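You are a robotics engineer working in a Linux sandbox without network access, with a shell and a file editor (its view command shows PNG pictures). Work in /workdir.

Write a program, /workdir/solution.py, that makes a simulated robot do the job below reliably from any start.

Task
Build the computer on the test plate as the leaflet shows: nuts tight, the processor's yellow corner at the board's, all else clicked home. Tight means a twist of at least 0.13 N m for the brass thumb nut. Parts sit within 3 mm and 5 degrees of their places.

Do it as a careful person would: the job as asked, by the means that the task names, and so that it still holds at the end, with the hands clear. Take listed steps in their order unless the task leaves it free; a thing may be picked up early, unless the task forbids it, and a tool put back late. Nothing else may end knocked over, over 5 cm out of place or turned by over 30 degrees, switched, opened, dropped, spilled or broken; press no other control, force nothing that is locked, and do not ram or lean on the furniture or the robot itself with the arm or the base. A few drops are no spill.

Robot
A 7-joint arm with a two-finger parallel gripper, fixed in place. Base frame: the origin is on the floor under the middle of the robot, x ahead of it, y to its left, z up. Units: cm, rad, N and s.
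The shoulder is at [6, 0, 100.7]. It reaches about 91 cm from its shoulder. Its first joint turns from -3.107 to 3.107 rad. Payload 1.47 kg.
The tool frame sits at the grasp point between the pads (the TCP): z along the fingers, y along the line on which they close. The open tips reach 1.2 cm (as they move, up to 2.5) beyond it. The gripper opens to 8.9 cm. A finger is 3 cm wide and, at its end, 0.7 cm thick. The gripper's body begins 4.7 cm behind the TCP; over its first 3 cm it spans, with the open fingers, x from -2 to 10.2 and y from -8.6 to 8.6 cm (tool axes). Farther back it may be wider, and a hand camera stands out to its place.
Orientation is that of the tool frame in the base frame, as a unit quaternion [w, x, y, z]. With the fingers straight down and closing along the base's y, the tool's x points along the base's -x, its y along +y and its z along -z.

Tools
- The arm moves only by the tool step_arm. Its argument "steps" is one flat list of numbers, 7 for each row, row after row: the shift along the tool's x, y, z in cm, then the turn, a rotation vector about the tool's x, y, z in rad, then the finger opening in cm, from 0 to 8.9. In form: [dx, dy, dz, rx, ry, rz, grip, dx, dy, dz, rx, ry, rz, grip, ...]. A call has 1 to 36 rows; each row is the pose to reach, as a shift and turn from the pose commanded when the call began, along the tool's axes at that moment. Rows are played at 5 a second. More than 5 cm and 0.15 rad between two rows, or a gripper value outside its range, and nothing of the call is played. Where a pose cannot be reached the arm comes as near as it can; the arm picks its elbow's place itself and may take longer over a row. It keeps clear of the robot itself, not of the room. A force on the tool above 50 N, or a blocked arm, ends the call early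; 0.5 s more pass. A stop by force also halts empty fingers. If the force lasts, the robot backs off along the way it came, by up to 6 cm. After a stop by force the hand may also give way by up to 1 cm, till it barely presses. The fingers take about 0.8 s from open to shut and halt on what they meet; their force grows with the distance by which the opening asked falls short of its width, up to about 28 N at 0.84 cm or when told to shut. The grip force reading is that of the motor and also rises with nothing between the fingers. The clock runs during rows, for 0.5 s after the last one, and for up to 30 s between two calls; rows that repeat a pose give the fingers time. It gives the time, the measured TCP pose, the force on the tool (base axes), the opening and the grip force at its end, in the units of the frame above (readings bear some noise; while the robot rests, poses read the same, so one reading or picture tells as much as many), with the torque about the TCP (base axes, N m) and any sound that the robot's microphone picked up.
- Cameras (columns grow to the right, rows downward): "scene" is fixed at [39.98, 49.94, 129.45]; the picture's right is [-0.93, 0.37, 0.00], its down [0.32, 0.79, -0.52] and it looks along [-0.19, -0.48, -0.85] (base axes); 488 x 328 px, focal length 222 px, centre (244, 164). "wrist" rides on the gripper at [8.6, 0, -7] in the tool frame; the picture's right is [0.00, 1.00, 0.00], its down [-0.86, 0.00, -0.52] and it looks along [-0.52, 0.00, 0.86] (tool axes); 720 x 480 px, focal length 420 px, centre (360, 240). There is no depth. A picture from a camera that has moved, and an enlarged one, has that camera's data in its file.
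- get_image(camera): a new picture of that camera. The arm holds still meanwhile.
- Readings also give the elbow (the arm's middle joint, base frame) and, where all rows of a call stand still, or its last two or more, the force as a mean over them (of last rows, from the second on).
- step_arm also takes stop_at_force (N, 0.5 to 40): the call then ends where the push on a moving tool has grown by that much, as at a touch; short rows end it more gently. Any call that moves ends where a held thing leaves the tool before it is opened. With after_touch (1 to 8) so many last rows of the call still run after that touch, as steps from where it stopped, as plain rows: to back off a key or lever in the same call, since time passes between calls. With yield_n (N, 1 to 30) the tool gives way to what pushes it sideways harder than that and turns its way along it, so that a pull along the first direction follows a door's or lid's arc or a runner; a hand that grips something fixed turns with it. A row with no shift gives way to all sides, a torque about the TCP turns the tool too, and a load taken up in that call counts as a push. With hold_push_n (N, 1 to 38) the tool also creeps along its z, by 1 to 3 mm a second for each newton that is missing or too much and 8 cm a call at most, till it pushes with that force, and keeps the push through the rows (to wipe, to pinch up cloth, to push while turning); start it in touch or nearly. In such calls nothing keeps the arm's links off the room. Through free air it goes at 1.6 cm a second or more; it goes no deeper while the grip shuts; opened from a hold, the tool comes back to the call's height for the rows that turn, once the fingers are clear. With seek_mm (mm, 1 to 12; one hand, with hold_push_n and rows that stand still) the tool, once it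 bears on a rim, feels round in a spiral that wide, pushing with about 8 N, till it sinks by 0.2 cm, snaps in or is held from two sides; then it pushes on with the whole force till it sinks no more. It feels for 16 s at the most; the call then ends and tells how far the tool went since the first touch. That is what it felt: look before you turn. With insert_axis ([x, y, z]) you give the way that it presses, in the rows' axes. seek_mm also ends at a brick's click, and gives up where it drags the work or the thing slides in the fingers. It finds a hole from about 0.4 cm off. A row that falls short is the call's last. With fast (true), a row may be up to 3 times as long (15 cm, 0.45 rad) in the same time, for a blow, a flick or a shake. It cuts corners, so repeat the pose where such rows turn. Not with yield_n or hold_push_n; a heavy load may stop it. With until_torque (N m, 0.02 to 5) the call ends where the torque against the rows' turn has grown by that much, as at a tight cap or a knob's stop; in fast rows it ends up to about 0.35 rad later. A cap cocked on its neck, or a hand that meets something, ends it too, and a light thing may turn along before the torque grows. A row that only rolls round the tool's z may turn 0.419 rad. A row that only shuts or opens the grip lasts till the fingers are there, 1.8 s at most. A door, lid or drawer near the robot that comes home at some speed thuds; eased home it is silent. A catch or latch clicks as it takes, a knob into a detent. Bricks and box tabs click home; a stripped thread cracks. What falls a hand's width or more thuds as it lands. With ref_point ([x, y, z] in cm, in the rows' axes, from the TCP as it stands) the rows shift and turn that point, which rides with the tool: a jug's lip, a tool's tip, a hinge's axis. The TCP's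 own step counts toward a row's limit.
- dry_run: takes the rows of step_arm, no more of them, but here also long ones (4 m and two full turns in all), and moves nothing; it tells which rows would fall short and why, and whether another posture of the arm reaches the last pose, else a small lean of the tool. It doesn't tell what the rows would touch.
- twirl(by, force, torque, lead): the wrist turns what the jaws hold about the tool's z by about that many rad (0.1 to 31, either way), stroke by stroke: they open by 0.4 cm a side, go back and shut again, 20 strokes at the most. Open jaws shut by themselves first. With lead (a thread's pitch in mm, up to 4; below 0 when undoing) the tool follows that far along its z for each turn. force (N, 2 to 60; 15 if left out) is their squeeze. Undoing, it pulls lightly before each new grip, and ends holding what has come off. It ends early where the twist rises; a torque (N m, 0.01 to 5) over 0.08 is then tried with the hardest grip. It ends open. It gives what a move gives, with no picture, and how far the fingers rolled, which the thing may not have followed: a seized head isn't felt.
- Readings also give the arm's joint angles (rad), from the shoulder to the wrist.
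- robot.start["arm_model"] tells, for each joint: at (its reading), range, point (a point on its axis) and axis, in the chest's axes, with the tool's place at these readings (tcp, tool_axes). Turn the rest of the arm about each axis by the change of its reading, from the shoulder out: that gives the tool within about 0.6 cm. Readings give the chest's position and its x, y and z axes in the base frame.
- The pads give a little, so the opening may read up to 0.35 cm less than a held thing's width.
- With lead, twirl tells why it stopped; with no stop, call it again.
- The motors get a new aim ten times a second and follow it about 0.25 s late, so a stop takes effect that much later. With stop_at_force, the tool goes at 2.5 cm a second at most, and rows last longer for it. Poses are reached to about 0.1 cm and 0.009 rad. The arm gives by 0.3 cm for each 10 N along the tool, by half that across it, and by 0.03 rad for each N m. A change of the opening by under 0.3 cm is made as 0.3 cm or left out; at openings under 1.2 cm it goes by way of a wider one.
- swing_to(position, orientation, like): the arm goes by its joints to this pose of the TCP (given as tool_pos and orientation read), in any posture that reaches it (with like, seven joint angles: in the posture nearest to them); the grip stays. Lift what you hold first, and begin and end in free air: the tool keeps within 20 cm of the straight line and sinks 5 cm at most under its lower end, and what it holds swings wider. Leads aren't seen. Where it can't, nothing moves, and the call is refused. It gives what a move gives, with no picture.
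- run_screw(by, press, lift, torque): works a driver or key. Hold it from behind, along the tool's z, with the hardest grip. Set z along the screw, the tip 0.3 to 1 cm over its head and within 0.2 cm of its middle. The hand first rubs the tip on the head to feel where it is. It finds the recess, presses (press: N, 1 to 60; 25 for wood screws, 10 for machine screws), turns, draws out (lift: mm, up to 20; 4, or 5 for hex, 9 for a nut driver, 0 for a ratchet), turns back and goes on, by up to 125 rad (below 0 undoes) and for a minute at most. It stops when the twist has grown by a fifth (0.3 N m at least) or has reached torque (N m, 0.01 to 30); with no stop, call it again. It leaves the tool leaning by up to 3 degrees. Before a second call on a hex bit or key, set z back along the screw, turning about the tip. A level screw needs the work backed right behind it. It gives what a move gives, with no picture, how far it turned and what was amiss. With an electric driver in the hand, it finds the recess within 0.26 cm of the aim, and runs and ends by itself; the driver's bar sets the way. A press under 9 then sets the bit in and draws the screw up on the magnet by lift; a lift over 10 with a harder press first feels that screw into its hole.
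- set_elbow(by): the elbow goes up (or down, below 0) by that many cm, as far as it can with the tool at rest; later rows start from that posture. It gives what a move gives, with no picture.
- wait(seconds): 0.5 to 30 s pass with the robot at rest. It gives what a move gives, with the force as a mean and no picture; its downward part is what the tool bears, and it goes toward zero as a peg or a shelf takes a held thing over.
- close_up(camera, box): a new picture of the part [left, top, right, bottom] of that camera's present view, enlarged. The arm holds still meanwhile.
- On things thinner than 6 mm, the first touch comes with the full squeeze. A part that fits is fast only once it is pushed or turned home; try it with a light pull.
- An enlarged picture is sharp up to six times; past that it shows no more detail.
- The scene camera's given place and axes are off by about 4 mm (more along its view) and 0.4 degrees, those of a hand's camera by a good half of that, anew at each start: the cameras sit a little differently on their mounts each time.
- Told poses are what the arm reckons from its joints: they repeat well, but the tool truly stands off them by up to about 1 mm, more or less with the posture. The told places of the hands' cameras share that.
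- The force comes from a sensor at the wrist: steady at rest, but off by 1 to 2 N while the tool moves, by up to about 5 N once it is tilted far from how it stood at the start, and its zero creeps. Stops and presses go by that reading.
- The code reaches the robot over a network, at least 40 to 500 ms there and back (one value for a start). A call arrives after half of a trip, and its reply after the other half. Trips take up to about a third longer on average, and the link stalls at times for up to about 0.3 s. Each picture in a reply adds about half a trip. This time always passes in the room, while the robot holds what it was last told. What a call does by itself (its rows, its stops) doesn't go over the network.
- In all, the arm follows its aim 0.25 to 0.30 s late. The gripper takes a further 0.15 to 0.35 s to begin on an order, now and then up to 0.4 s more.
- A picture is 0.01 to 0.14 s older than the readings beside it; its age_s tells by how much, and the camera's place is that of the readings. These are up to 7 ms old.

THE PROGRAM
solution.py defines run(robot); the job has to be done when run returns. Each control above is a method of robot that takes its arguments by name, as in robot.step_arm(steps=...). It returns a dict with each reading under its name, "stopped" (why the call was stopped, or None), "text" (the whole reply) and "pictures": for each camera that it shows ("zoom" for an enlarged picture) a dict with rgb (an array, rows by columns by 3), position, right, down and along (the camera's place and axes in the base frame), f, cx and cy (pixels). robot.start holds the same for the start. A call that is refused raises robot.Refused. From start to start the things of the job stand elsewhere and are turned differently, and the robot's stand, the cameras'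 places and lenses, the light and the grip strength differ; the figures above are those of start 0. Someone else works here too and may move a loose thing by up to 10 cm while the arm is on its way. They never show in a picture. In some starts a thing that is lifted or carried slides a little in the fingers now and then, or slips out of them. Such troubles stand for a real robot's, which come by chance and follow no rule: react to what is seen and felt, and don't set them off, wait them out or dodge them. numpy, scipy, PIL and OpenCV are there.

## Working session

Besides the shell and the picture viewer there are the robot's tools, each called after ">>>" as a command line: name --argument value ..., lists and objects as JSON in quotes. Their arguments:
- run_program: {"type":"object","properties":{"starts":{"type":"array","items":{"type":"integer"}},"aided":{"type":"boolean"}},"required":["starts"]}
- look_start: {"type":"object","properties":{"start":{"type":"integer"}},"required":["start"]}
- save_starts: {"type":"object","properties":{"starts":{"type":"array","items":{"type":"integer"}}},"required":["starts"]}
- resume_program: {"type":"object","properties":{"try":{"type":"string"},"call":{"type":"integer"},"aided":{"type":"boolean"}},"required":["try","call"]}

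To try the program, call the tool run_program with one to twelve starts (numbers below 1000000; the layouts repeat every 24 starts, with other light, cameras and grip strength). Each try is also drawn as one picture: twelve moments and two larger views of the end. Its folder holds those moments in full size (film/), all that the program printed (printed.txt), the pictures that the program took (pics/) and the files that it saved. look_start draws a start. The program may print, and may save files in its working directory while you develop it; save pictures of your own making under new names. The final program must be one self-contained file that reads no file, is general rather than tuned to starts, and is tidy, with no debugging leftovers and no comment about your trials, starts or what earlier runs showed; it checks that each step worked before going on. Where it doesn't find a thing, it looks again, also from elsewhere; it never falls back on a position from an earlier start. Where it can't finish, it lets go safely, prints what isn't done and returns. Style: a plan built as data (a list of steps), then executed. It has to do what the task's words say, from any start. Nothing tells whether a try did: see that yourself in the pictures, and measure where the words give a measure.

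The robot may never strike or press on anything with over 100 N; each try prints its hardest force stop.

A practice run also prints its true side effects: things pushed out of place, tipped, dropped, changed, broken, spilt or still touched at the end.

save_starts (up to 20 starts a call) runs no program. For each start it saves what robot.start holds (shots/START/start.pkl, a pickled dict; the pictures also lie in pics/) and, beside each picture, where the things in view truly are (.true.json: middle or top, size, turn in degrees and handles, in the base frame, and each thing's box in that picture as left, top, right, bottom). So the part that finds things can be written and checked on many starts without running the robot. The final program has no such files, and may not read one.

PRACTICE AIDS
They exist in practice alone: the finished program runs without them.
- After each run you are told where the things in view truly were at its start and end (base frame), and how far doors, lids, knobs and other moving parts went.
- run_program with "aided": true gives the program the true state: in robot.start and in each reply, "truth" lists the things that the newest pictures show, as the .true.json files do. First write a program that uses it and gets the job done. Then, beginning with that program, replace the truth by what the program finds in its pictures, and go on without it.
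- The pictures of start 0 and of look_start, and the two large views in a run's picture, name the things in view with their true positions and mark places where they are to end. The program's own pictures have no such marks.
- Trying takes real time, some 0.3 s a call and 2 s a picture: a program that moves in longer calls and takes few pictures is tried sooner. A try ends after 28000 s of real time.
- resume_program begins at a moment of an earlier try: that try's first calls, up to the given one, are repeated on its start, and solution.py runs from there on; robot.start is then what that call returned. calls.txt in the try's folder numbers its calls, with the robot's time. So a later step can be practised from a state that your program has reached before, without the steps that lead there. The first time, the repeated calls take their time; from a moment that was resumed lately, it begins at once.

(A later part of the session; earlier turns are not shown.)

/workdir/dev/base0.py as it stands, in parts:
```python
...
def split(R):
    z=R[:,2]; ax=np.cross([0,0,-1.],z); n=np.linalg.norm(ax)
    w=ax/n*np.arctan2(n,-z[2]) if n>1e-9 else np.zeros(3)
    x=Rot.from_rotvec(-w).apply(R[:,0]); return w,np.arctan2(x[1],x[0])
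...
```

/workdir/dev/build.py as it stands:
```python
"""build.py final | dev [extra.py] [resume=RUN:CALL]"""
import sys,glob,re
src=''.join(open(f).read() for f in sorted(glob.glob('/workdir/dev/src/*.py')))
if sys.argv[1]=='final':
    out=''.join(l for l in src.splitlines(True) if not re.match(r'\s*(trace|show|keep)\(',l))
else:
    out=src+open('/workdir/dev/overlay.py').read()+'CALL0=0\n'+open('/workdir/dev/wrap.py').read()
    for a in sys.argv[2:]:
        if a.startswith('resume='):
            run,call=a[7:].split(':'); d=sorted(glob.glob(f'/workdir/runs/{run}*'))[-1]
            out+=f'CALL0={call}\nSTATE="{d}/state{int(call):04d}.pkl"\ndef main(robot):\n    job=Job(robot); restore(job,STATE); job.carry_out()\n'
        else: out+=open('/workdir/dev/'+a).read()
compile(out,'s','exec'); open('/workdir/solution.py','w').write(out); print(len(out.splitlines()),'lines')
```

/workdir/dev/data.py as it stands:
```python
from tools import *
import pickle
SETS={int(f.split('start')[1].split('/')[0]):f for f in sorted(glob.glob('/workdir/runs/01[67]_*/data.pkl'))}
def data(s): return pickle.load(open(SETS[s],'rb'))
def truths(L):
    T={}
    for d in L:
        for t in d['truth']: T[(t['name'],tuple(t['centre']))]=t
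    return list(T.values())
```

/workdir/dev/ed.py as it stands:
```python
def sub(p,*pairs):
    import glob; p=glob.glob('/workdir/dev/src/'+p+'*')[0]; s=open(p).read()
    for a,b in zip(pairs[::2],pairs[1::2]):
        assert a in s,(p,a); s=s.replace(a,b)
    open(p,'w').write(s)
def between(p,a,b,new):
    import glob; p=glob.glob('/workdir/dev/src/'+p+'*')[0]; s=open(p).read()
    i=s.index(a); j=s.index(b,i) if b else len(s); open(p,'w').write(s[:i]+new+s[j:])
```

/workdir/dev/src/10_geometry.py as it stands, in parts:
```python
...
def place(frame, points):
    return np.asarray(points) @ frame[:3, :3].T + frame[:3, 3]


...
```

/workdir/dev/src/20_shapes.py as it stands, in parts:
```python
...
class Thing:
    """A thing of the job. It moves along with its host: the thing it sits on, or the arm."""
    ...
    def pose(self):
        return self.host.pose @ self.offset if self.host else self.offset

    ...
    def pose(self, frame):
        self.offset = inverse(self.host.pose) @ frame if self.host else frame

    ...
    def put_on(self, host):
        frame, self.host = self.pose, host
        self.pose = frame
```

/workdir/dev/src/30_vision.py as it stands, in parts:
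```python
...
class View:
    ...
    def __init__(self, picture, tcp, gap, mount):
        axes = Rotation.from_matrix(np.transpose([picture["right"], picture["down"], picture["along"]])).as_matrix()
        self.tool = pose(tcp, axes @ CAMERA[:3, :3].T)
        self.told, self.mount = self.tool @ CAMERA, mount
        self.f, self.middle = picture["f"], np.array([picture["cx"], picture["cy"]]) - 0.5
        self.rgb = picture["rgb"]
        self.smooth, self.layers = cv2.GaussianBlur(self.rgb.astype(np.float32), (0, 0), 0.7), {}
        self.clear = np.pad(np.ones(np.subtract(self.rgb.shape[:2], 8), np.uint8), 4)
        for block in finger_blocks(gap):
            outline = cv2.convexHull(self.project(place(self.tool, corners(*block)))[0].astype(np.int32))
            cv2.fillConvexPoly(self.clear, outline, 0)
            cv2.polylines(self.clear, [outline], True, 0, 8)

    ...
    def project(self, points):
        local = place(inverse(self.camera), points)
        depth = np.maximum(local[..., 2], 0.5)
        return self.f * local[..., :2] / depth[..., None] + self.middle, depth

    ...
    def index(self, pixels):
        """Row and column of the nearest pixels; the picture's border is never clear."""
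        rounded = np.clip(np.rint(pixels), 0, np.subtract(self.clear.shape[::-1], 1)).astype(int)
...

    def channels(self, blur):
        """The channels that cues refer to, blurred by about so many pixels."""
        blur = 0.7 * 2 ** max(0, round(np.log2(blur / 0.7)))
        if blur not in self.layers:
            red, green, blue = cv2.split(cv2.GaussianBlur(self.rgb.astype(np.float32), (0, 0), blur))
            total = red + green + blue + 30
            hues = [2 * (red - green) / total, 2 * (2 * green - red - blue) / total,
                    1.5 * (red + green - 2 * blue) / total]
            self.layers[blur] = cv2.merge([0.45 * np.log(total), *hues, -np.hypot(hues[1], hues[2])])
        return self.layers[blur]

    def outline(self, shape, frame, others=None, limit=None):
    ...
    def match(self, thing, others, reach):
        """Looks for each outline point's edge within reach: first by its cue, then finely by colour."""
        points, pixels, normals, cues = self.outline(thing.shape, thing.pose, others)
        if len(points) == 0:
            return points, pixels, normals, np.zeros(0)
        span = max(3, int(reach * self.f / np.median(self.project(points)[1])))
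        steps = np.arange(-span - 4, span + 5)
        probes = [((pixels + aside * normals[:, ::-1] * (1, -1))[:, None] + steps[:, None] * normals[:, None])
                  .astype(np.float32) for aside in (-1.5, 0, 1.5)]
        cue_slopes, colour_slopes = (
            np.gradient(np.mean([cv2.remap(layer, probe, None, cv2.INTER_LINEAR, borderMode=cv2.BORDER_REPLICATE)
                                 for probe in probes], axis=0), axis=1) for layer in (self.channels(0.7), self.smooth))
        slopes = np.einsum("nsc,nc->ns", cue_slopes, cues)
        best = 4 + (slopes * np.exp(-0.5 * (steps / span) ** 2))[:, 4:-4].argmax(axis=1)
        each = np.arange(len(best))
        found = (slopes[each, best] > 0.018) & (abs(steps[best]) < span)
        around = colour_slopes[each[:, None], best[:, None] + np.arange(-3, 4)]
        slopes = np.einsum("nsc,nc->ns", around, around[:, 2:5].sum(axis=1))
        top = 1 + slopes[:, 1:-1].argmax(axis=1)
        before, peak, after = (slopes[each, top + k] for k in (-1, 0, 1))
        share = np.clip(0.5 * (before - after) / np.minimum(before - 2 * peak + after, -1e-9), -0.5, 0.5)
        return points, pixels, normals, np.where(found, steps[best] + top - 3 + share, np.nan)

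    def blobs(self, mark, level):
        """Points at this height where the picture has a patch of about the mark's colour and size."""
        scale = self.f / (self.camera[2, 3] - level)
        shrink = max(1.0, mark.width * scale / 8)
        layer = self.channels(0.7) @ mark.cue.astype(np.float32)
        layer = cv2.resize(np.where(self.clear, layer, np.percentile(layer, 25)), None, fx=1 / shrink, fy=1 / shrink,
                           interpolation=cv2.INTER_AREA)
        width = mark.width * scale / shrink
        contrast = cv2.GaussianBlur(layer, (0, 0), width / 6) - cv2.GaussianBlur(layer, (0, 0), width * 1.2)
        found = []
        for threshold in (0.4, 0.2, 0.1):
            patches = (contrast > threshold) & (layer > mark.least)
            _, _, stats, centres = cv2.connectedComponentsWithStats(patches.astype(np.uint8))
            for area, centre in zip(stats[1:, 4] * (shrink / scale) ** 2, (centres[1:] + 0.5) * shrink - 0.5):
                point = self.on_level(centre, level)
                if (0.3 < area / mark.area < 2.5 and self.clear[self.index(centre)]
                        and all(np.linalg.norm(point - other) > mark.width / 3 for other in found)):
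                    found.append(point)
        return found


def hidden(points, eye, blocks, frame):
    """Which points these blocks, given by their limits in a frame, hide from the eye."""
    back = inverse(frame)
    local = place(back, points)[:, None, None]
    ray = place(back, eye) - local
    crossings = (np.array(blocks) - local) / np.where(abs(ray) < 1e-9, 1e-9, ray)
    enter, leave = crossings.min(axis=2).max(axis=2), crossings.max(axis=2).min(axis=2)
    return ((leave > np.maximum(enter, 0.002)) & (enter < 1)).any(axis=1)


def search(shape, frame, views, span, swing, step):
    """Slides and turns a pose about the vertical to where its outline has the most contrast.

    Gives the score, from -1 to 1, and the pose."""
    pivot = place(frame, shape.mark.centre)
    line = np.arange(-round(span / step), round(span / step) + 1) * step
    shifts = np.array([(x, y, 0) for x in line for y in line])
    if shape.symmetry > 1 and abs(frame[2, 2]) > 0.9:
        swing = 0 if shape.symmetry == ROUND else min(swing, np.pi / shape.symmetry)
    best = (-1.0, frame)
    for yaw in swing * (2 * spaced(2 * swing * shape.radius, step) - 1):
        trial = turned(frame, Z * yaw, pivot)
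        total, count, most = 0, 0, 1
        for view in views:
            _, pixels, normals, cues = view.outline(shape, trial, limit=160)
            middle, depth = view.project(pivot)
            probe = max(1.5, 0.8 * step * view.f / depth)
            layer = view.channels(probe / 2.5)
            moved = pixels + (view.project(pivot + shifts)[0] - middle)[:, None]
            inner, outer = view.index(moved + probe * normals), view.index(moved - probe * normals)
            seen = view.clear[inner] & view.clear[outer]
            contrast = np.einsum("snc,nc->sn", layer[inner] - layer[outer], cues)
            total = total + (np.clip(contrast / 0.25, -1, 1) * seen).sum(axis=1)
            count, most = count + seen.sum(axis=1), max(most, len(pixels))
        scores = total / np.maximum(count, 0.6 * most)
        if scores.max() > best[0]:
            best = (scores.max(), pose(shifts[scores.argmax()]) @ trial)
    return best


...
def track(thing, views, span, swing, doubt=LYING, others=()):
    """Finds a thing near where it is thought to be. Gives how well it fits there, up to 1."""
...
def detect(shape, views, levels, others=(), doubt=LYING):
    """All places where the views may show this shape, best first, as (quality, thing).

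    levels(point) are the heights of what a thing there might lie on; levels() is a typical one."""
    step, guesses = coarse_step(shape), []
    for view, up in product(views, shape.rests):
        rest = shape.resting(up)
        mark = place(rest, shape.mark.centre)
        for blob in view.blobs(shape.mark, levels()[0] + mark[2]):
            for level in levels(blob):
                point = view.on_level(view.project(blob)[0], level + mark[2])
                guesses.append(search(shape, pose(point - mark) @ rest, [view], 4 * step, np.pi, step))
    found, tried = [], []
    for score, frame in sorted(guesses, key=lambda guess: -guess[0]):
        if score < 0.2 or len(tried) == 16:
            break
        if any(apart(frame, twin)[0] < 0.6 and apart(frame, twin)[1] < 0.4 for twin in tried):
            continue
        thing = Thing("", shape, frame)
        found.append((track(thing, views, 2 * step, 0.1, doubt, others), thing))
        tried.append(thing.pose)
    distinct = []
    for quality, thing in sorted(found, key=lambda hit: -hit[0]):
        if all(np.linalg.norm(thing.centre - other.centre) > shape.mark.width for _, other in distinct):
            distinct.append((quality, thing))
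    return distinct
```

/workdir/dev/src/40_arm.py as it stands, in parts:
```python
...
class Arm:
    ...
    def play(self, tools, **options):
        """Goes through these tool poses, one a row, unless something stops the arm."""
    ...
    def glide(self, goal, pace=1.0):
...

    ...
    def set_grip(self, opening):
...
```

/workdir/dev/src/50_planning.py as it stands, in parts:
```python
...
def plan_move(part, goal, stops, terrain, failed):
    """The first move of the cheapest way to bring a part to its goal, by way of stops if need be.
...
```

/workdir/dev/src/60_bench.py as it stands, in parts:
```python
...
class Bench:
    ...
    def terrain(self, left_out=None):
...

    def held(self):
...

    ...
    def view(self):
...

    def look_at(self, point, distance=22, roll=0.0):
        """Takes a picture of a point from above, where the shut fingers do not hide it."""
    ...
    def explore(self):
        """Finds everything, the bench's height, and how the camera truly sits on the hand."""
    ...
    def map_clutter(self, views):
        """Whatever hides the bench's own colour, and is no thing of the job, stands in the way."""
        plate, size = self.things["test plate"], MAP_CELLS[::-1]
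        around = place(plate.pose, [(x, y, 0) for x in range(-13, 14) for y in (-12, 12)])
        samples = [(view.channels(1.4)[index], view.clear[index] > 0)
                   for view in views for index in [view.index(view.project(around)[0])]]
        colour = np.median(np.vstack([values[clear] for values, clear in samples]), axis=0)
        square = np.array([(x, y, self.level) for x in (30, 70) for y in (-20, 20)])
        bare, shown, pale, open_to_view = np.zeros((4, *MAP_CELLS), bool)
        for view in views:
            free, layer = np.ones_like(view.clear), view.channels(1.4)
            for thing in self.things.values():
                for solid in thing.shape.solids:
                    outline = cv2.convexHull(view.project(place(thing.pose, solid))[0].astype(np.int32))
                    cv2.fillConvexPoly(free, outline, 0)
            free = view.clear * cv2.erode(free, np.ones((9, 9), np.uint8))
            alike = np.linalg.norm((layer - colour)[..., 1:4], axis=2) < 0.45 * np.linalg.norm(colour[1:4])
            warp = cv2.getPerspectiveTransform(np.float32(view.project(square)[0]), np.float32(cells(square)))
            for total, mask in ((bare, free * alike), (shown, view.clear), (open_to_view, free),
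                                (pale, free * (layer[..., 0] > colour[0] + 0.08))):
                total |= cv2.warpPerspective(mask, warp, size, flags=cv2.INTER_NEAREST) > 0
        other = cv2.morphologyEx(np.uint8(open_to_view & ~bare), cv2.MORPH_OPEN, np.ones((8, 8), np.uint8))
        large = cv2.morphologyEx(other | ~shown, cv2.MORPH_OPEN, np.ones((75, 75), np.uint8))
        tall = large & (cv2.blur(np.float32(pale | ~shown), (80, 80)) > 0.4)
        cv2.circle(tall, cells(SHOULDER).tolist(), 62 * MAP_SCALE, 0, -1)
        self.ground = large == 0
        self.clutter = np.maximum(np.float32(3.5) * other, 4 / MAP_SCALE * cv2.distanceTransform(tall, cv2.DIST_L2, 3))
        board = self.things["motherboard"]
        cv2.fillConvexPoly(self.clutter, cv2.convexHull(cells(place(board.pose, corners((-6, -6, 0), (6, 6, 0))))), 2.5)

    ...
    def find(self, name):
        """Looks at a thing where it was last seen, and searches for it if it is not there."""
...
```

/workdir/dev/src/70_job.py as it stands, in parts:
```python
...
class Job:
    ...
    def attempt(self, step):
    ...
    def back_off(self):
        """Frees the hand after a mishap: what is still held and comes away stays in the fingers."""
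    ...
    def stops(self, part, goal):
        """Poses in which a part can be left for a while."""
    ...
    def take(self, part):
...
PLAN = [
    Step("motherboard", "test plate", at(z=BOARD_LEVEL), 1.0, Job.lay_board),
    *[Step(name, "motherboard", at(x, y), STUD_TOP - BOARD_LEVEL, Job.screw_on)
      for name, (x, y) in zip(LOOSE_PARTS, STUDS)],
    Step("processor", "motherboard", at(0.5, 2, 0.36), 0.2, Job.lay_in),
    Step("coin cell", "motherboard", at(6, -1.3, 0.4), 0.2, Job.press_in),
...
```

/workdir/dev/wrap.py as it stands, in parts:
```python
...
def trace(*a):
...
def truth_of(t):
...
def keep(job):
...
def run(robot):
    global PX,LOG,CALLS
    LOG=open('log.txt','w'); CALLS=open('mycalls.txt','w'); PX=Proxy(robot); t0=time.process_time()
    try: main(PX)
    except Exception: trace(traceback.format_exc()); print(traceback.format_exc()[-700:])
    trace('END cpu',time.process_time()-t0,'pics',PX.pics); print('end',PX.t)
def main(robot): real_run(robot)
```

```bash
cd /workdir/runs; awk -F'[][ ]' '$2>=296 && $2<=415' 024_start1/log.txt | cut -c1-220; echo; awk -F'[][ ]' '$2>=92 && $2<=125' 024_start3/log.txt | cut -c1-220
```

```text
[298 645] stroke -0.078 38.118 2 [0.3 0.4 0.7] [-0.02  0.13 -0.14] 1.800
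[303 651] confirm motherboard 0.883 [ 0.02  0.02 -0.01]
[303 651]    see confirm motherboard (68.61,28.65,76.42|-172.3 t0.2)  true-est=[-0.01 -0.05 -0.23] yaw=-173.0 tilt=0
[303 651] refit second nut 0.792
[303 651]    see refit second nut (79.07,21.40,76.41|-124.8 t0.2)  true-est=[ 0.03 -0.1  -0.25] yaw=-177.0 tilt=0
[303 651] SEATED second nut 0.792 [ 0.15 -0.01  0.  ] [-0.   -0.    0.04] 0
[303 651] STATE 303 3
[307 658] refit third nut 0.782
[307 658]    see refit third nut (52.10,26.11,74.14|1.6 t0.0)  true-est=[-0.   -0.11 -0.18] yaw=-48.0 tilt=0
[307 658] plan third nut to 0 cost 0.645 2.560 ahead 0.000 direct 3.206
[307 658] move [52.98  0.52 77.8   0.   -0.    0.04] [63.17  0.6  80.1   0.   -0.    2.67] 1.860 True 5.236
[310 663] refit third nut 0.887
[310 663]    see refit third nut (52.11,26.15,74.15|-149.5 t0.0)  true-est=[-0.01 -0.15 -0.19] yaw=-48.0 tilt=0
[314 671] grip 0.000 1.860 [ 0.01 -0.04  0.01] [0.07 0.38 0.62]
[314 671] TROUBLE third nut the third nut is not between the fingers as it should be
[315 671]    see trouble third nut (52.11,26.15,74.15|-148.4 t0.0)  true-est=[-2.41  6.35 -0.29] yaw=15.0 tilt=90
[319 678] refit third nut 0.007
[319 678]    see refit third nut (52.59,25.87,74.15|-148.4 t0.0)  true-est=[-2.89  6.63 -0.29] yaw=15.0 tilt=90
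[319 678] LOST third nut
[331 695] refit  0.465
[331 695]    see refit  (49.41,32.84,74.13|1.3 t0.0) 
[331 695] candidate ['third nut'] 0.465 (49.41,32.84,74.13|1.3 t0.0)
[334 701] refit  0.315
[334 701]    see refit  (64.58,18.55,74.13|-0.0 t0.0) 
[334 701] candidate ['third nut'] 0.315 (64.58,18.55,74.13|-0.0 t0.0)
[337 704] refit  0.269
[337 704]    see refit  (66.08,1.53,74.13|-0.6 t0.0) 
[337 704] candidate ['third nut'] 0.269 (66.08,1.53,74.13|-0.6 t0.0)
[349 720] REFUSED it found no way there; nothing moved
[376 757] REFUSED it found no way there; nothing moved
[395 787] refit  0.661
[395 787]    see refit  (60.01,18.86,74.13|-0.0 t0.0) 
[395 787] candidate ['third nut'] 0.661 (60.01,18.86,74.13|-0.0 t0.0)
[395 787] candidate [] 0.339 (79.70,21.87,74.13|2.7 t0.0)
[395 787] TROUBLE third nut there is no way to bring the third nut to its place
[396 787]    see trouble third nut (60.01,18.86,74.13|-0.0 t0.0)  true-est=[0.19 0.04 2.03] yaw=-143.0 tilt=0
[400 796] refit third nut 0.226
[400 796]    see refit third nut (60.45,19.06,74.13|-0.0 t0.0)  true-est=[-0.25 -0.16  2.03] yaw=-143.0 tilt=0
[400 796] LOST third nut
[408 807] candidate ['third nut'] 0.669 (49.78,32.66,74.13|-1.1 t0.0)
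[408 807] candidate [] 0.414 (70.81,-8.94,74.13|2.5 t0.0)
[408 807] candidate [] 0.379 (68.77,19.41,74.13|11.5 t0.0)
[408 807] plan third nut to 0 cost 0.647 2.560 ahead 0.000 direct 3.207
[408 807] move [54.62  0.64 77.79  0.    0.    0.13] [63.17  0.6  80.1   0.   -0.    2.67] 1.860 True 5.236
[412 814] refit third nut 0.363
[412 814]    see refit third nut (49.57,32.81,74.13|36.8 t0.0)  true-est=[ 0.13 -0.32 -0.27] yaw=15.0 tilt=90
[412 814] TROUBLE third nut the third nut is no longer where it was
[413 814]    see trouble third nut (49.57,32.81,74.13|36.8 t0.0)  true-est=[ 0.13 -0.32 -0.27] yaw=15.0 tilt=90

[95 155] refit motherboard 0.890
[95 155]    see refit motherboard (60.96,36.60,76.29|172.8 t0.1)  true-est=[ 0.04  0.   -0.09] yaw=173.0 tilt=0
[95 155] refit test plate 0.676
[95 155]    see refit test plate (60.97,36.52,74.04|172.8 t0.0)  true-est=[ 0.03 -0.02  0.01] yaw=173.0 tilt=0
[95 155] SEATED board [ 0.02 -0.08  0.08] [-0. -0.  0.]
[95 155] STATE 95 1
[99 160] refit first nut 0.832
[99 160]    see refit first nut (43.85,46.92,74.05|8.2 t0.0)  true-est=[ 0.05 -0.02 -0.09] yaw=140.0 tilt=0
[99 160] plan first nut to 0 cost 0.000 1.909 ahead 0.000 direct 1.909
[99 160] move [60.28  0.89 77.31  0.   -0.    0.04] [53.29  0.58 79.46  0.   -0.    2.43] 1.860 True 4.974
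[102 166] refit first nut 0.879
[102 166]    see refit first nut (43.89,46.92,74.05|-125.4 t0.0)  true-est=[ 0.01 -0.02 -0.09] yaw=140.0 tilt=0
[106 173] grip 0.000 1.860 [0.03 0.03 0.03] [ 0.25 -0.13 -0.02]
[106 173] TROUBLE first nut the first nut is not between the fingers as it should be
[107 173]    see trouble first nut (43.89,46.92,74.05|-126.8 t0.0)  true-est=[-6.49  3.48 -0.09] yaw=146.0 tilt=0
[111 179] refit first nut 0.011
[111 179]    see refit first nut (45.09,47.20,74.05|-126.8 t0.0)  true-est=[-7.69  3.2  -0.09] yaw=146.0 tilt=0
[111 179] LOST first nut
[119 190] candidate ['first nut'] 0.870 (37.38,50.38,74.03|-3.3 t0.0)
[119 190] candidate [] 0.402 (57.05,18.75,74.03|1.8 t0.0)
[119 190] candidate [] 0.369 (38.65,20.02,74.03|0.3 t0.0)
[119 190] plan first nut to 0 cost 0.030 1.909 ahead 0.000 direct 1.939
[119 190] move [59.35  1.01 77.29  0.    0.   -0.55] [53.29  0.58 79.46  0.   -0.    2.43] 1.860 True 4.974
[124 198] refit first nut 0.886
[124 198]    see refit first nut (37.42,50.41,74.03|35.0 t0.0)  true-est=[-0.02 -0.01 -0.07] yaw=146.0 tilt=0
```

```bash
cd /workdir/runs; grep -E "^(31[6-9]|32[0-1]) " 024_start3/mycalls.txt | cut -c1-250; grep -E "^\[(31[0-9]|32[0-9]) " 024_start3/log.txt | cut -c1-200; echo; grep -E "^(32[1-6]) " 024_start8/mycalls.txt | cut -c1-250;  grep -E "^\[(31[5-9]|32[0-9]|33[0-5]) " 024_start8/log.txt | cut -c1-200; echo; for s in 0 10; do grep -B3 "left the tool" 022_start$s/mycalls.txt | cut -c1-220; done; for s in 1 2 3 7 8 17 23; do echo "== $s"; grep -E " held " 024_start$s/log.txt | awk '{print}' | python3 -c "
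import sys,re
for l in sys.stdin:
    m=re.search(r'held (.*?) (\d\.\d+) \[(.*?)\] \[(.*?)\]',l)
    if not m: continue
    v=[float(x) for x in m[3].split()]; r=[float(x) for x in m[4].split()]
    if max(map(abs,v))>.14 or max(map(abs,r))>12 or float(m[2])<.6: print(l[:150].strip())
"; done
```

```text
316 629.6 step_arm n=1 {} p=[43.67, 24.07, 79.4] F=[-0.02, -0.34, -0.35] T=[0.08, -0.02, 0.05] g=2.89/0.2 q=[ 0.62  0.17 -0.22  2.59 -0.99 -0.09  0.92] []
317 631.8 step_arm n=7 {'stop_at_force': 4} p=[43.72, 24.12, 77.73] F=[0.1, -0.4, -0.1] T=[0.08, 0.01, 0.05] g=2.89/0.1 q=[ 0.89  0.27 -0.51  2.56 -1.07 -0.18  1.03] []
318 633.4 step_arm n=2 {} p=[43.71, 24.12, 77.73] F=[0.02, -0.42, -0.17] T=[0.08, -0.02, 0.04] g=1.85/27.6 q=[ 0.89  0.27 -0.51  2.56 -1.07 -0.18  1.03] []
319 635.4 step_arm n=6 {'stop_at_force': 12} p=[43.64, 24.01, 79.0] F=[0.1, -0.4, -0.7] T=[0.08, -0.02, 0.05] g=1.85/28.0 q=[ 0.69  0.19 -0.3   2.58 -1.03 -0.11  0.96] []
320 637.6 step_arm n=10 {} p=[43.65, 24.07, 88.03] F=[0.2, -0.3, -0.6] T=[0.07, -0.01, 0.04] g=0.0/23.2 q=[ 0.31 -0.15  0.28  2.66  0.09  0.19  0.02] ['stopped in row 7: the held thing left the tool; the commanded pose is now the measured one']
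[311 622] refit fourth nut 0.843
[311 622]    see refit fourth nut (44.07,24.32,74.06|-1.4 t0.0)  true-est=[ 0.03 -0.02 -0.1 ] yaw=-126.0 tilt=0
[311 622] plan fourth nut to 0 cost 0.772 8.332 ahead 0.000 direct 9.104
[311 622] move [44.69  0.57 77.7  -0.03 -0.44 -0.07] [78.1   0.59 79.94  0.25 -0.36  0.6 ] 1.860 True 1.309
[314 626] refit fourth nut 0.799
[314 626]    see refit fourth nut (44.08,24.31,74.06|-146.5 t0.0)  true-est=[ 0.02 -0.01 -0.1 ] yaw=-126.0 tilt=0
[318 633] grip 1.850 1.860 [-0.06 -0.04 -0.03] [ 0.02 -0.42 -0.17]
[320 638]    ! ['stopped in row 7: the held thing left the tool; the commanded pose is now the measured one']
[320 638] TROUBLE fourth nut the arm was stopped on its way: stopped in row 7: the held thing left the tool; the commanded pose is now the measured one
[321 638]    see trouble fourth nut (43.99,24.32,84.37|-151.2 t0.9)  true-est=[ -2.1   -0.21 -10.51] yaw=-102.0 tilt=77
[322 640] LOST fourth nut

321 746.2 step_arm n=1 {} p=[50.71, 24.08, 79.29] F=[-0.08, 1.05, 0.22] T=[-0.17, -0.03, -0.03] g=2.88/0.1 q=[ 0.52  0.3  -0.03  2.29  0.1   0.34 -0.2 ] []
322 748.6 step_arm n=7 {'stop_at_force': 4} p=[50.69, 24.13, 77.53] F=[0.2, 1.1, 0.0] T=[-0.16, 0.03, -0.04] g=2.88/0.2 q=[ 0.52  0.35 -0.02  2.29  0.11  0.29 -0.21] []
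323 750.7 step_arm n=2 {} p=[50.7, 24.13, 77.54] F=[0.2, 1.1, 0.11] T=[-0.16, 0.04, -0.04] g=1.79/27.4 q=[ 0.52  0.35 -0.02  2.29  0.11  0.29 -0.21] []
324 753.0 step_arm n=6 {'stop_at_force': 12} p=[50.62, 24.08, 78.78] F=[0.2, 1.3, -0.5] T=[-0.19, 0.03, -0.04] g=1.79/27.9 q=[ 0.52  0.32 -0.02  2.29  0.1   0.33 -0.2 ] []
325 755.3 step_arm n=6 {} p=[50.62, 24.13, 85.49] F=[0.0, 1.2, -0.1] T=[-0.17, 0.01, -0.04] g=0.0/22.3 q=[ 0.54  0.16 -0.05  2.27  0.02  0.51 -0.13] ['stopped in row 6: the held thing left the tool; the commanded pose is now the measured one']
[316 737] refit third nut 0.784
[316 737]    see refit third nut (50.90,24.33,74.03|5.0 t0.0)  true-est=[ 0.   -0.03 -0.07] yaw=-157.0 tilt=0
[316 737] plan third nut to 0 cost 0.183 5.974 ahead 0.000 direct 6.157
[316 737] move [50.79  0.5  77.53  0.02 -0.21  0.11] [73.58  0.24 79.83  0.19 -0.09  1.13] 1.860 True 2.356
[319 742] refit third nut 0.855
[319 742]    see refit third nut (50.89,24.29,74.03|-138.4 t0.0)  true-est=[ 0.01  0.01 -0.07] yaw=-157.0 tilt=0
[323 751] grip 1.790 1.860 [-0.04  0.01 -0.  ] [0.2  1.1  0.11]
[325 755]    ! ['stopped in row 6: the held thing left the tool; the commanded pose is now the measured one']
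[325 755] TROUBLE third nut the arm was stopped on its way: stopped in row 6: the held thing left the tool; the commanded pose is now the measured one
[326 755]    see trouble third nut (50.85,24.21,81.98|-145.2 t1.1)  true-est=[ 1.26  5.27 -8.12] yaw=169.0 tilt=90
[327 758] LOST third nut
[335 770] candidate ['third nut'] 0.863 (57.94,34.67,74.02|-0.0 t0.0)
[335 770] candidate [] 0.663 (52.02,28.92,74.02|-7.1 t0.0)
[335 770] candidate [] 0.437 (50.76,14.78,74.02|3.9 t0.0)
[335 770] TROUBLE third nut there is no way to bring the third nut to its place

447 802.8 step_arm n=6 {'stop_at_force': 4} p=[35.55, -7.7, 76.8] F=[0.0, -0.2, 1.0] T=[0.06, -0.02, 0.0] g=5.98/0.0 q=[-0.33 -0.08  0.07  2.84  0.01  0.39  0.1 ] []
448 804.7 step_arm n=2 {} p=[35.63, -7.69, 76.82] F=[-0.3, -0.33, 0.85] T=[0.06, -0.01, 0.0] g=5.0/27.6 q=[-0.33 -0.08  0.07  2.83  0.01  0.39  0.1 ] []
449 806.5 step_arm n=6 {'stop_at_force': 12} p=[35.59, -7.71, 78.12] F=[-0.4, -0.1, 0.2] T=[0.02, -0.07, 0.0] g=5.0/27.8 q=[-0.32 -0.13  0.07  2.83  0.02  0.44  0.09] []
450 808.1 step_arm n=6 {} p=[35.54, -7.64, 83.8] F=[-0.4, -0.2, 0.2] T=[0.05, -0.06, 0.0] g=3.18/1.5 q=[-0.31 -0.34  0.06  2.79  0.04  0.69  0.08] ['stopped in row 4: the held thing left the tool; the commanded pose is n
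== 1
== 2
[586 1286] held second memory module 1.000 [-0.02 -0.02  0.21] [1.57 3.66 1.87] 0.610 [1.64 1.67 1.65 1.66 1.65 1.63]
[615 1341] held first memory module 1.000 [-0.02 -0.04  0.15] [2.71 4.54 3.86] 0.610 [1.61 1.69 1.68 1.67 1.64 0.91]
[617 1343] held first memory module 1.000 [-0.03 -0.03  0.15] [2.59 3.38 0.75] 0.610 [1.65 1.69 1.65 1.66 1.65 1.63]
[644 1400] held dongle 0.583 [-0.02  0.    0.02] [ 0.17 -4.83 -0.18] 0.880 [0.79 0.77 0.33 0.31 0.15 0.32]
[646 1402] held dongle 0.583 [-0.01  0.    0.02] [ 0.02 -1.9  -0.01] 0.880 [0.78 0.76 0.75 0.67 0.61 0.6 ]
[712 1525] held power module 0.594 [-0.03 -0.03  0.01] [-0.73  7.71 -1.35] 1.200 [0.76 0.75 0.55 0.57 0.55 0.28]
== 3
== 7
[443 968] held processor 0.810 [ 0.02 -0.01  0.  ] [ -0.09 -15.86  -0.06] 3.280 [1.4]
[445 970] held processor 0.776 [ 0.03 -0.   -0.02] [ -0.37 -16.48   0.5 ] 3.280 [1.37]
[541 1139] held fan 0.964 [-0.01 -0.02  0.03] [ -0.12 -18.52   0.06] 5.000 [1.85 1.84 0.75 0.72]
[572 1192] held second memory module 1.000 [ 0.05 -0.01 -0.16] [-0.11 -8.06  0.81] 0.610 [1.64 1.63 1.61 1.58 1.17 1.04]
[630 1306] held dongle 0.583 [-0.   -0.    0.03] [-0.12 -1.12  0.12] 0.880 [0.79 0.67 0.18 0.12 0.7  0.69]
== 8
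== 17
[501 1080] held second memory module 1.000 [ 0.02 -0.   -0.21] [-0.   -6.16  0.21] 0.600 [1.64 1.63 1.61 1.6  1.56 0.69]
[560 1217] held dongle 0.583 [0.03 0.   0.24] [-0.1   3.19  0.11] 0.880 [0.77 0.76 0.74 0.51 0.44 0.49]
[562 1219] held dongle 0.583 [0.05 0.   0.2 ] [-0.01  7.79  0.  ] 0.880 [0.77 0.73 0.73 0.55 0.33 0.71]
[629 1357] held power module 0.750 [-0.01 -0.    0.15] [ 0.72  8.   -0.45] 1.200 [0.96 0.92 0.66 0.75 0.71 0.59]
[631 1359] held power module 0.667 [-0.01 -0.    0.15] [-0.68  8.79 -0.04] 1.200 [0.86 0.81 0.65 0.67 0.65 0.55]
== 23
[477 1027] held processor 0.862 [ 0.01 -0.    0.  ] [ -0.51 -16.07   0.76] 3.280 [1.5]
[572 1189] held fan 0.929 [-0.03  0.    0.03] [  0.26 -12.49  -0.28] 4.990 [1.86 1.84 0.86 0.76]
[574 1191] held fan 0.964 [-0.05 -0.    0.07] [  0.1  -13.07  -0.28] 4.990 [1.88 1.89 0.72 0.72]
[602 1247] held second memory module 1.000 [ 0.04 -0.01 -0.16] [ 0.72 -1.93 -1.4 ] 0.610 [1.63 1.62 1.6  1.62 0.8  0.79]
[604 1249] held second memory module 1.000 [ 0.04 -0.01 -0.17] [ 0.74 -2.96 -1.49] 0.610 [1.63 1.61 1.59 1.5  0.77 0.72]
[661 1367] held dongle 0.583 [ 0. -0. -0.] [ 0.07  0.98 -0.05] 0.880 [0.79 0.77 0.26 0.2  0.16 0.14]
[663 1369] held dongle 0.583 [-0.02  0.    0.02] [ 0.08 -0.56 -0.08] 0.880 [0.7  0.77 0.05 0.38 0.67 0.67]
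[773 1574] held power module 0.583 [-0.05  0.    0.1 ] [-1.17 13.24  0.53] 1.200 [0.74 0.7  0.5  0.45 0.45 0.39]
[775 1576] held power module 0.472 [ 0.02  0.   -0.02] [-0.86  7.49  0.52] 1.200 [0.62 0.6  0.52 0.5  0.51 0.49]
```

```bash
cd /workdir/dev; cat lib.py overlay.py vm.py; ls ../runs/024_start3/pics | head -5; ls ../runs/024_start3/pics | wc -l; grep STATE ../runs/024_start{2,7,17,23,3}/log.txt | grep -E " (0|1|5)$"; cat ../runs/024_start3/pics/$(ls ../runs/024_start3/pics | grep json | sed -n 5p); head -8 ../runs/024_start3/calls.txt
```

```text
"""loads src/*.py into one namespace for offline tests"""
import glob,sys,time
from data import *
for f in sorted(glob.glob('/workdir/dev/src/*.py')): exec(compile(open(f).read(),f,'exec'))
def trace(*a,**k): pass
def show(*a,**k): pass
exec(open('/workdir/dev/overlay.py').read())
def V0(p,m,gap=0):
    ax=np.array([p['right'],p['down'],p['along']]).T
    return View(p,np.array(p['position'])-ax@CAMERA[:3,:3].T@CAMERA[:3,3],gap,m)
def overlay(view,things,others=(),sc=1,reach=.1):
    im=cv2.resize(view.rgb,None,fx=sc,fy=sc,interpolation=cv2.INTER_CUBIC)
    e=cv2.resize(cv2.morphologyEx(view.clear,cv2.MORPH_GRADIENT,np.ones((2,2),np.uint8)),None,fx=sc,fy=sc)>0; im[e]=(255,128,0)
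    for t in things:
        P,uv,n,off=view.match(t,[o for o in {*things,*others} if o is not t],reach)
        for u,o in zip(uv,off):
            cv2.circle(im,tuple(int(x) for x in np.round(((u+.5)*sc-.5)*16)),14,(0,255,255) if not abs(o)<1.5 else (255,0,255),-1,cv2.LINE_AA,4)
    return im
def yaw_of(T): return np.degrees(np.arctan2(T[1,0],T[0,0]))
def brief(T): return f'({T[0,3]:.2f},{T[1,3]:.2f},{T[2,3]:.2f}|{yaw_of(T):.1f} t{np.degrees(np.arccos(np.clip(T[2,2],-1,1))):.1f})'
import sys,glob
from PIL import Image, ImageDraw
# usage: vm.py cols scale run:n[tag] ...
cols,sc=int(sys.argv[1]),float(sys.argv[2]); fs=[]
for a in sys.argv[3:]:
    if ':' in a: run,a=a.split(':')
    n=''.join(c for c in a if c.isdigit()); tag=a[len(n):]
    fs+=sorted(glob.glob(f'/workdir/runs/{run}/v{int(n):04d}_{tag}*.jpg'))[:1]
w,h=int(720*sc),int(480*sc)
M=Image.new('RGB',(w*cols,h*((len(fs)+cols-1)//cols)))
for i,f in enumerate(fs):
    im=Image.open(f).convert('RGB').resize((w,h),Image.LANCZOS)
    ImageDraw.Draw(im).text((3,3),f[14:-4],fill=(255,255,0)); M.paste(im,(w*(i%cols),h*(i//cols)))
M.save('/workdir/view/a.png'); print(len(fs),M.size)
000_scene.json
000_scene.png
000_wrist.json
000_wrist.png
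003_wrist.json
166
../runs/024_start2/log.txt:[65 122] STATE 65 0
../runs/024_start2/log.txt:[103 190] STATE 103 1
../runs/024_start2/log.txt:[435 1023] STATE 435 5
../runs/024_start7/log.txt:[58 102] STATE 58 0
../runs/024_start7/log.txt:[96 169] STATE 96 1
../runs/024_start7/log.txt:[419 927] STATE 419 5
../runs/024_start17/log.txt:[61 116] STATE 61 0
../runs/024_start17/log.txt:[97 182] STATE 97 1
../runs/024_start17/log.txt:[345 789] STATE 345 5
../runs/024_start23/log.txt:[62 108] STATE 62 0
../runs/024_start23/log.txt:[135 241] STATE 135 1
../runs/024_start23/log.txt:[451 981] STATE 451 5
../runs/024_start3/log.txt:[57 83] STATE 57 0
../runs/024_start3/log.txt:[95 155] STATE 95 1
{"position": [47.38, 7.29, 128.99], "right": [0.1739, -0.9847, -0.0026], "down": [-0.9715, -0.1711, -0.1646], "along": [0.1616, 0.0311, -0.9863], "f": 420.1, "cx": 360.0, "cy": 240.0, "age_s": 0.047}1 3.1 s swing_to
2 4.8 s step_arm
3 4.9 s get_image
4 6.2 s swing_to
5 7.0 s step_arm
6 7.0 s get_image
7 8.5 s swing_to
8 9.3 s step_arm
```

View /workdir/runs/024_start17/film.png

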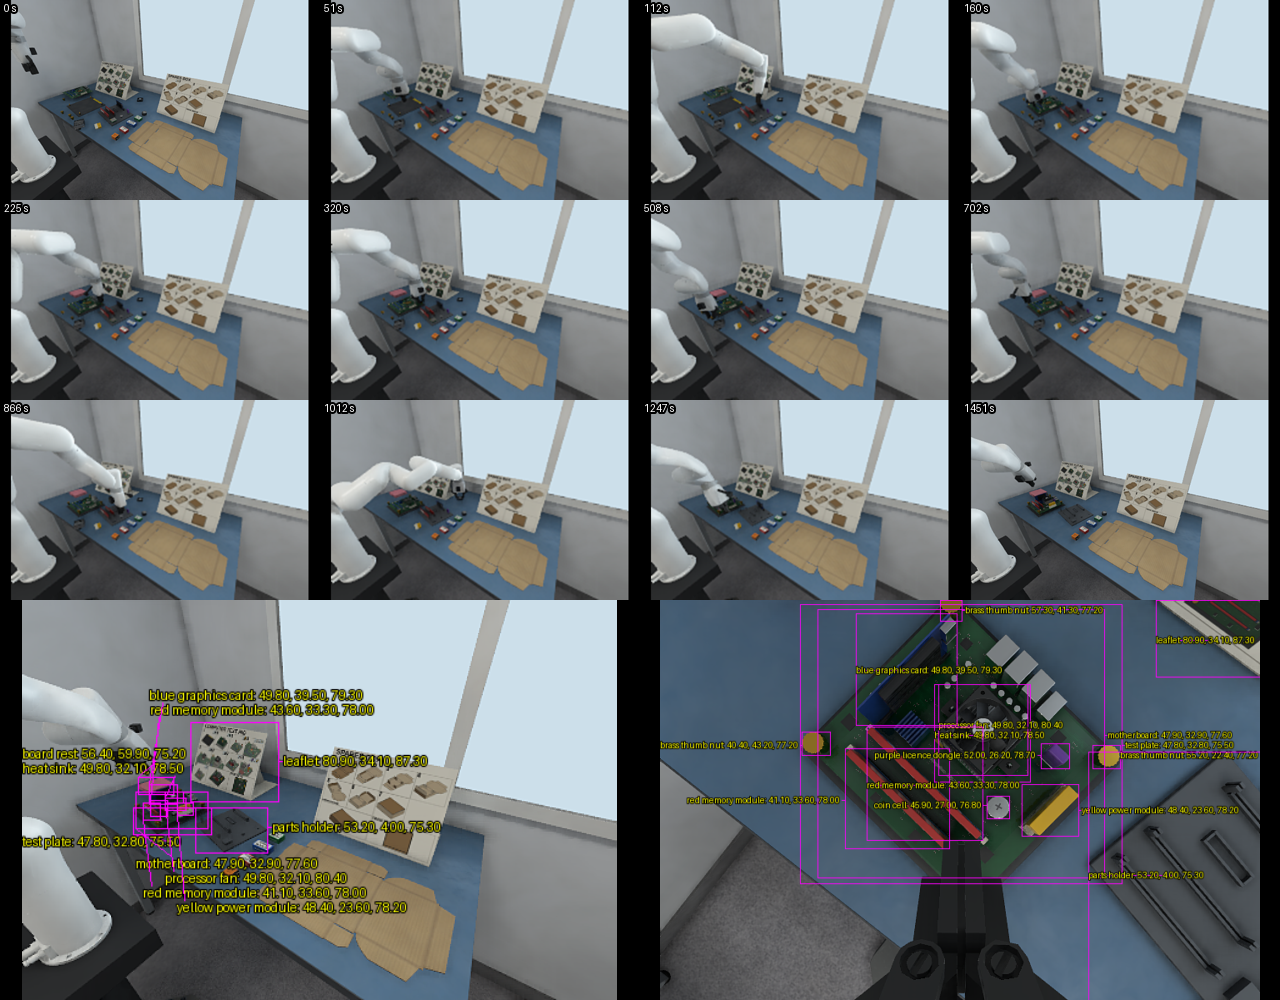

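```bash
cd /workdir/dev; cat > /tmp/e.py <<'EOF'
import sys; sys.path.insert(0,'/workdir/dev')
from ed import *
sub('30','''        self.rgb = picture["rgb"]
        self.smooth, self.layers = cv2.GaussianBlur(self.rgb.astype(np.float32), (0, 0), 0.7), {}
''','''        self.rgb, self.layers = picture["rgb"], {}
''',
'''            self.layers[blur] = cv2.merge([0.45 * np.log(total), *hues, -np.hypot(hues[1], hues[2])])
        return self.layers[blur]
''','''            self.layers[blur] = np.float16(cv2.merge([0.45 * np.log(total), *hues, -np.hypot(hues[1], hues[2])]))
        return self.layers[blur]
''',
'''        cue_slopes, colour_slopes = (
            np.gradient(np.mean([cv2.remap(layer, probe, None, cv2.INTER_LINEAR, borderMode=cv2.BORDER_REPLICATE)
                                 for probe in probes], axis=0), axis=1) for layer in (self.channels(0.7), self.smooth))
''','''        cue_slopes, colour_slopes = (np.gradient(np.mean([sampled(layer, probe) for probe in probes], axis=0), axis=1)
                                     for layer in (self.channels(0.7), self.smooth))
''',
'''probes = [((pixels + aside * normals[:, ::-1] * (1, -1))[:, None] + steps[:, None] * normals[:, None])
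                  .astype(np.float32) for aside in (-1.5, 0, 1.5)]''','''probes = [(pixels + aside * normals[:, ::-1] * (1, -1))[:, None] + steps[:, None] * normals[:, None]
                  for aside in (-1.5, 0, 1.5)]''',
'''        self.clear = np.pad(''','''        self.smooth = np.float16(cv2.GaussianBlur(self.rgb.astype(np.float32), (0, 0), 0.7))
        self.clear = np.pad(''',
'''def hidden(points''','''def sampled(layer, pixels):
    """The layer's values between its pixels."""
    pixels = np.clip(pixels, 0, np.subtract(layer.shape[1::-1], 1.001))
    (x, y), (right, down) = np.moveaxis(pixels.astype(int), -1, 0), np.moveaxis(pixels % 1, -1, 0)[..., None]
    return ((layer[y, x] * (1 - right) + layer[y, x + 1] * right) * (1 - down)
            + (layer[y + 1, x] * (1 - right) + layer[y + 1, x + 1] * right) * down)


def hidden(points''',
"layer = self.channels(0.7) @ mark.cue.astype(np.float32)","layer = np.float32(self.channels(0.7)) @ np.float32(mark.cue)",
'''contrast = np.einsum("snc,nc->sn", layer[inner] - layer[outer], cues)''','''contrast = np.einsum("snc,nc->sn", np.float32(layer[inner]) - layer[outer], cues)''',
'''        thing = Thing("", shape, frame)
        found.append((track(thing, views, 2 * step, 0.1, doubt, others), thing))
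''','''        thing = Thing("", shape, frame)
        showing = [view for view in views if view.shows(thing)]
        found.append((track(thing, showing, 2 * step, 0.1, doubt, others), thing))
''',
'''    def channels(self, blur):''','''    def shows(self, thing):
        return self.clear[self.index(self.project(place(thing.pose, thing.shape.outline))[0])].any()

    def channels(self, blur):''')
sub('60',"free, layer = np.ones_like(view.clear), view.channels(1.4)","free, layer = np.ones_like(view.clear), np.float32(view.channels(1.4))")
EOF
python3 /tmp/e.py; cat t_bench.py; cat data.py | head -40
```

```text
from lib import *
M=pickle.load(open('mounts.pkl','rb')); ims=[]
for s in [int(a) for a in sys.argv[1:]] or SETS:
    L=data(s); V=[V0(d["pic"],M[s]) for d in L if d['tag']=='survey']; C=[V0(d["pic"],M[s]) for d in L if d['tag']=='calib']; T=truths(L)
    B=Bench(object()); o=f'{s}'
    def get(name,shape,views,tn,n=1):
        global o
        t0=time.time(); H=B.candidates(shape,views); o+=f' | {name} {time.time()-t0:.0f}s'
        for k,(q,t) in enumerate(H[:n+1]):
            c=place(t.pose,(shape.outline.min(0)+shape.outline.max(0))/2)
            if k>=n-1: o+=f" {q:.2f}"+(f"/{min([np.linalg.norm((np.array(x['centre'])-c)) for x in T if x['name']==tn]):.1f}" if tn else '')
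            if k<n: t.name=name+(str(k) if n>1 else ''); B.things[t.name]=t
    get('parts holder',STOCKED_HOLDER,V,None); get('test plate',PLATE,V,'test plate'); get('motherboard',BOARD,V,'motherboard')
    h=B.things['parts holder']; h.shape=HOLDER
    for name,(shape,pocket) in POCKETS.items(): B.things[name]=Thing(name,shape,h.pose@pocket,h)
    t0=time.time(); B.map_clutter(V); o+=f' map {time.time()-t0:.1f}s'
    get('nut',NUT,V+C,'brass thumb nut',4); get('sink',SINK,V+C,'heat sink'); get('fan',FAN,V+C,'processor fan'); get('module',MODULE,V+C,'yellow power module')
    B.map_clutter(V); print(o,flush=True)
    te=B.terrain(); im=np.dstack([np.clip(B.clutter*12+(B.clutter>0)*60,0,255),np.clip((te.fine-74)*40+(te.fine>74.1)*60,0,255),B.ground*90]).astype(np.uint8)
    for p in B.free_spots(B.things['module'].centre): cv2.circle(im,tuple(int(x) for x in cells(p)),15,(255,255,255),-1)
    ims.append(cv2.resize(im.transpose(1,0,2)[::-1,::-1],None,fx=.24,fy=.24,interpolation=cv2.INTER_AREA))
save('a',ims[:9],3)
from tools import *
import pickle
SETS={int(f.split('start')[1].split('/')[0]):f for f in sorted(glob.glob('/workdir/runs/01[67]_*/data.pkl'))}
def data(s): return pickle.load(open(SETS[s],'rb'))
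def truths(L):
    T={}
    for d in L:
        for t in d['truth']: T[(t['name'],tuple(t['centre']))]=t
    return list(T.values())
```

```bash
cd /workdir/dev; /usr/bin/time -v python3 t_bench.py 2>&1 | grep -E "^[0-9]|Maximum res|Elapsed|Error|File" | head -30 | cut -c1-260
```

```text
(no output)
```

```bash
cd /workdir/dev; echo "import resource; print('rss MB',resource.getrusage(resource.RUSAGE_SELF).ru_maxrss/1024)" >> t_bench.py; python3 t_bench.py 2>&1 | tail -20 | cut -c1-260
```

```text
58 | parts holder 4s 0.75 | test plate 6s 0.88/0.1 | motherboard 1s 0.89/0.1 map 0.2s | nut 2s 0.88/0.1 0.35/31.3 | sink 5s 0.36/63.5 | fan 4s 0.38/67.8 0.37/72.0 | module 10s 0.68/0.1 0.54/32.2
59 | parts holder 2s 0.74 | test plate 3s 0.84/0.1 | motherboard 0s 0.88/0.2 map 0.2s | nut 1s 0.91/0.2 0.45/24.5 | sink 5s 0.55/0.1 | fan 4s 0.84/0.1 0.36/53.9 | module 8s 0.66/0.1 0.47/36.9
48 | parts holder 4s 0.67 | test plate 6s 0.83/0.1 | motherboard 1s 0.88/0.1 map 0.2s | nut 1s 0.84/0.1 0.35/17.8 | sink 5s 0.56/0.0 | fan 4s 0.91/0.1 0.38/66.0 | module 10s 0.67/0.1 0.49/39.4
49 | parts holder 3s 0.76 | test plate 5s 0.83/0.2 | motherboard 1s 0.86/0.2 map 0.2s | nut 1s 0.88/0.2 0.38/31.2 | sink 5s 0.56/0.2 | fan 4s 0.82/0.1 0.41/63.3 | module 11s 0.67/0.1 0.40/29.6
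50 | parts holder 4s 0.68 | test plate 4s 0.87/0.1 | motherboard 1s 0.89/0.1 map 0.2s | nut 1s 0.88/0.1 0.36/25.6 | sink 5s 0.54/0.0 0.43/59.0 | fan 4s 0.85/0.1 0.34/55.3 | module 9s 0.63/0.1 0.54/39.2
52 | parts holder 5s 0.71 | test plate 4s 0.82/0.3 | motherboard 0s 0.88/0.3 map 0.2s | nut 1s 0.60/0.2 0.35/15.7 | sink 4s 0.46/0.1 | fan 4s 0.75/0.1 0.40/57.5 | module 9s 0.75/0.4 0.36/30.1
54 | parts holder 3s 0.75 | test plate 3s 0.83/0.3 | motherboard 1s 0.86/0.3 map 0.2s | nut 1s 0.77/0.2 0.35/18.9 | sink 4s 0.54/0.1 | fan 3s 0.40/73.6 0.38/63.1 | module 8s 0.73/0.3 0.45/37.7
55 | parts holder 3s 0.71 | test plate 5s 0.88/0.1 | motherboard 0s 0.88/0.0 map 0.2s | nut 1s 0.91/0.1 0.42/23.1 | sink 4s 0.56/0.0 | fan 3s 0.87/0.1 0.43/74.1 | module 9s 0.72/0.1 0.54/9.3
56 | parts holder 3s 0.61 | test plate 4s 0.83/0.1 | motherboard 1s 0.88/0.2 map 0.2s | nut 1s 0.83/0.1 0.39/41.8 | sink 5s 0.53/0.1 | fan 4s 0.84/0.1 0.39/66.8 | module 10s 0.63/0.2 0.36/27.7
61 | parts holder 3s 0.67 | test plate 3s 0.87/0.1 | motherboard 0s 0.89/0.1 map 0.2s | nut 1s 0.90/0.2 | sink 4s 0.54/0.1 | fan 4s 0.84/0.2 0.53/68.4 | module 8s 0.67/0.2 0.38/31.3
64 | parts holder 3s 0.70 | test plate 4s 0.83/0.1 | motherboard 1s 0.87/0.0 map 0.2s | nut 1s 0.84/0.1 0.36/31.4 | sink 5s 0.55/0.0 | fan 4s 0.83/0.1 0.41/66.8 | module 10s 0.69/0.0 0.36/27.8
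65 | parts holder 2s 0.72 | test plate 1s 0.87/0.2 | motherboard 1s 0.85/0.1 map 0.2s | nut 1s 0.88/0.1 0.34/23.0 | sink 4s 0.41/47.1 | fan 4s 0.85/0.1 0.37/56.4 | module 6s 0.73/0.1 0.48/32.3
69 | parts holder 3s 0.76 | test plate 4s 0.85/0.1 | motherboard 1s 0.88/0.2 map 0.2s | nut 1s 0.91/0.1 0.42/32.1 | sink 5s 0.60/0.1 0.36/50.2 | fan 4s 0.87/0.1 0.41/70.3 | module 8s 0.72/0.2 0.49/28.9
71 | parts holder 3s 0.74 | test plate 2s 0.87/0.2 | motherboard 0s 0.87/0.2 map 0.2s | nut 1s 0.88/0.2 | sink 5s 0.51/0.1 | fan 4s 0.83/0.2 0.43/61.8 | module 7s 0.69/0.1 0.53/30.1
rss MB 517.5703125
```

```bash
cd /workdir/dev; cat > x3.py <<'EOF'
import json
def main(robot):
    job=Job(robot); b=job.bench; arm=job.arm
    b.explore(); job.attempt(PLAN[0]); job.done.append(PLAN[0].part); keep(job)
    rec=[]; rng=np.random.default_rng(int(robot.start['joint angles'][0]*1000)%997)
    names=['coin cell','processor','dongle','first memory module','second memory module','graphics card','first nut','second nut','third nut','power module','heat sink','fan']
    for name in names:
        step=[s for s in PLAN if s.part==name][0]
        try:
            part=b.find(name); goal=b.things[step.host].pose@step.seat
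            job.move=plan_move(part,goal,job.stops(part,goal),b.terrain(part),[])
            before=part.pose; job.take(part)
            arm.glide(pose(Z*rng.uniform(1.5,3))@arm.aim)
            arm.grip=min(arm.gap+1.2,8.9); arm.play([pose(Z*z)@arm.aim for z in (.6,1.5,3,4.5,6)])
            part.put_on(None); part.pose=before
            pics=[]
            for roll,d in ((-.9,30),(.9,30),(0,22)):
                b.look_at(part.centre,d,roll); pics.append(dict(n=PX.n,tcp=arm.pose[:3,3].tolist(),gap=arm.gap,truth=PX.seen))
            trace('DROPPED',name,before,truth_of(part))
            rec.append(dict(name=name,pics=pics)); json.dump(rec,open('drops.json','w'))
        except Trouble as t:
            trace('TROUBLE',name,t); job.back_off()
            for p in b.held(): arm.set_grip(min(arm.gap+1.2,8.9)); p.put_on(None)
    keep(job)
EOF
sed -i "s/trace('END cpu',time.process_time()-t0,'pics',PX.pics)/import resource; trace('END cpu',time.process_time()-t0,'pics',PX.pics,'MB',resource.getrusage(0).ru_maxrss\/\/1024)/" wrap.py; python3 build.py dev x3.py
```

```text
1638 lines
```

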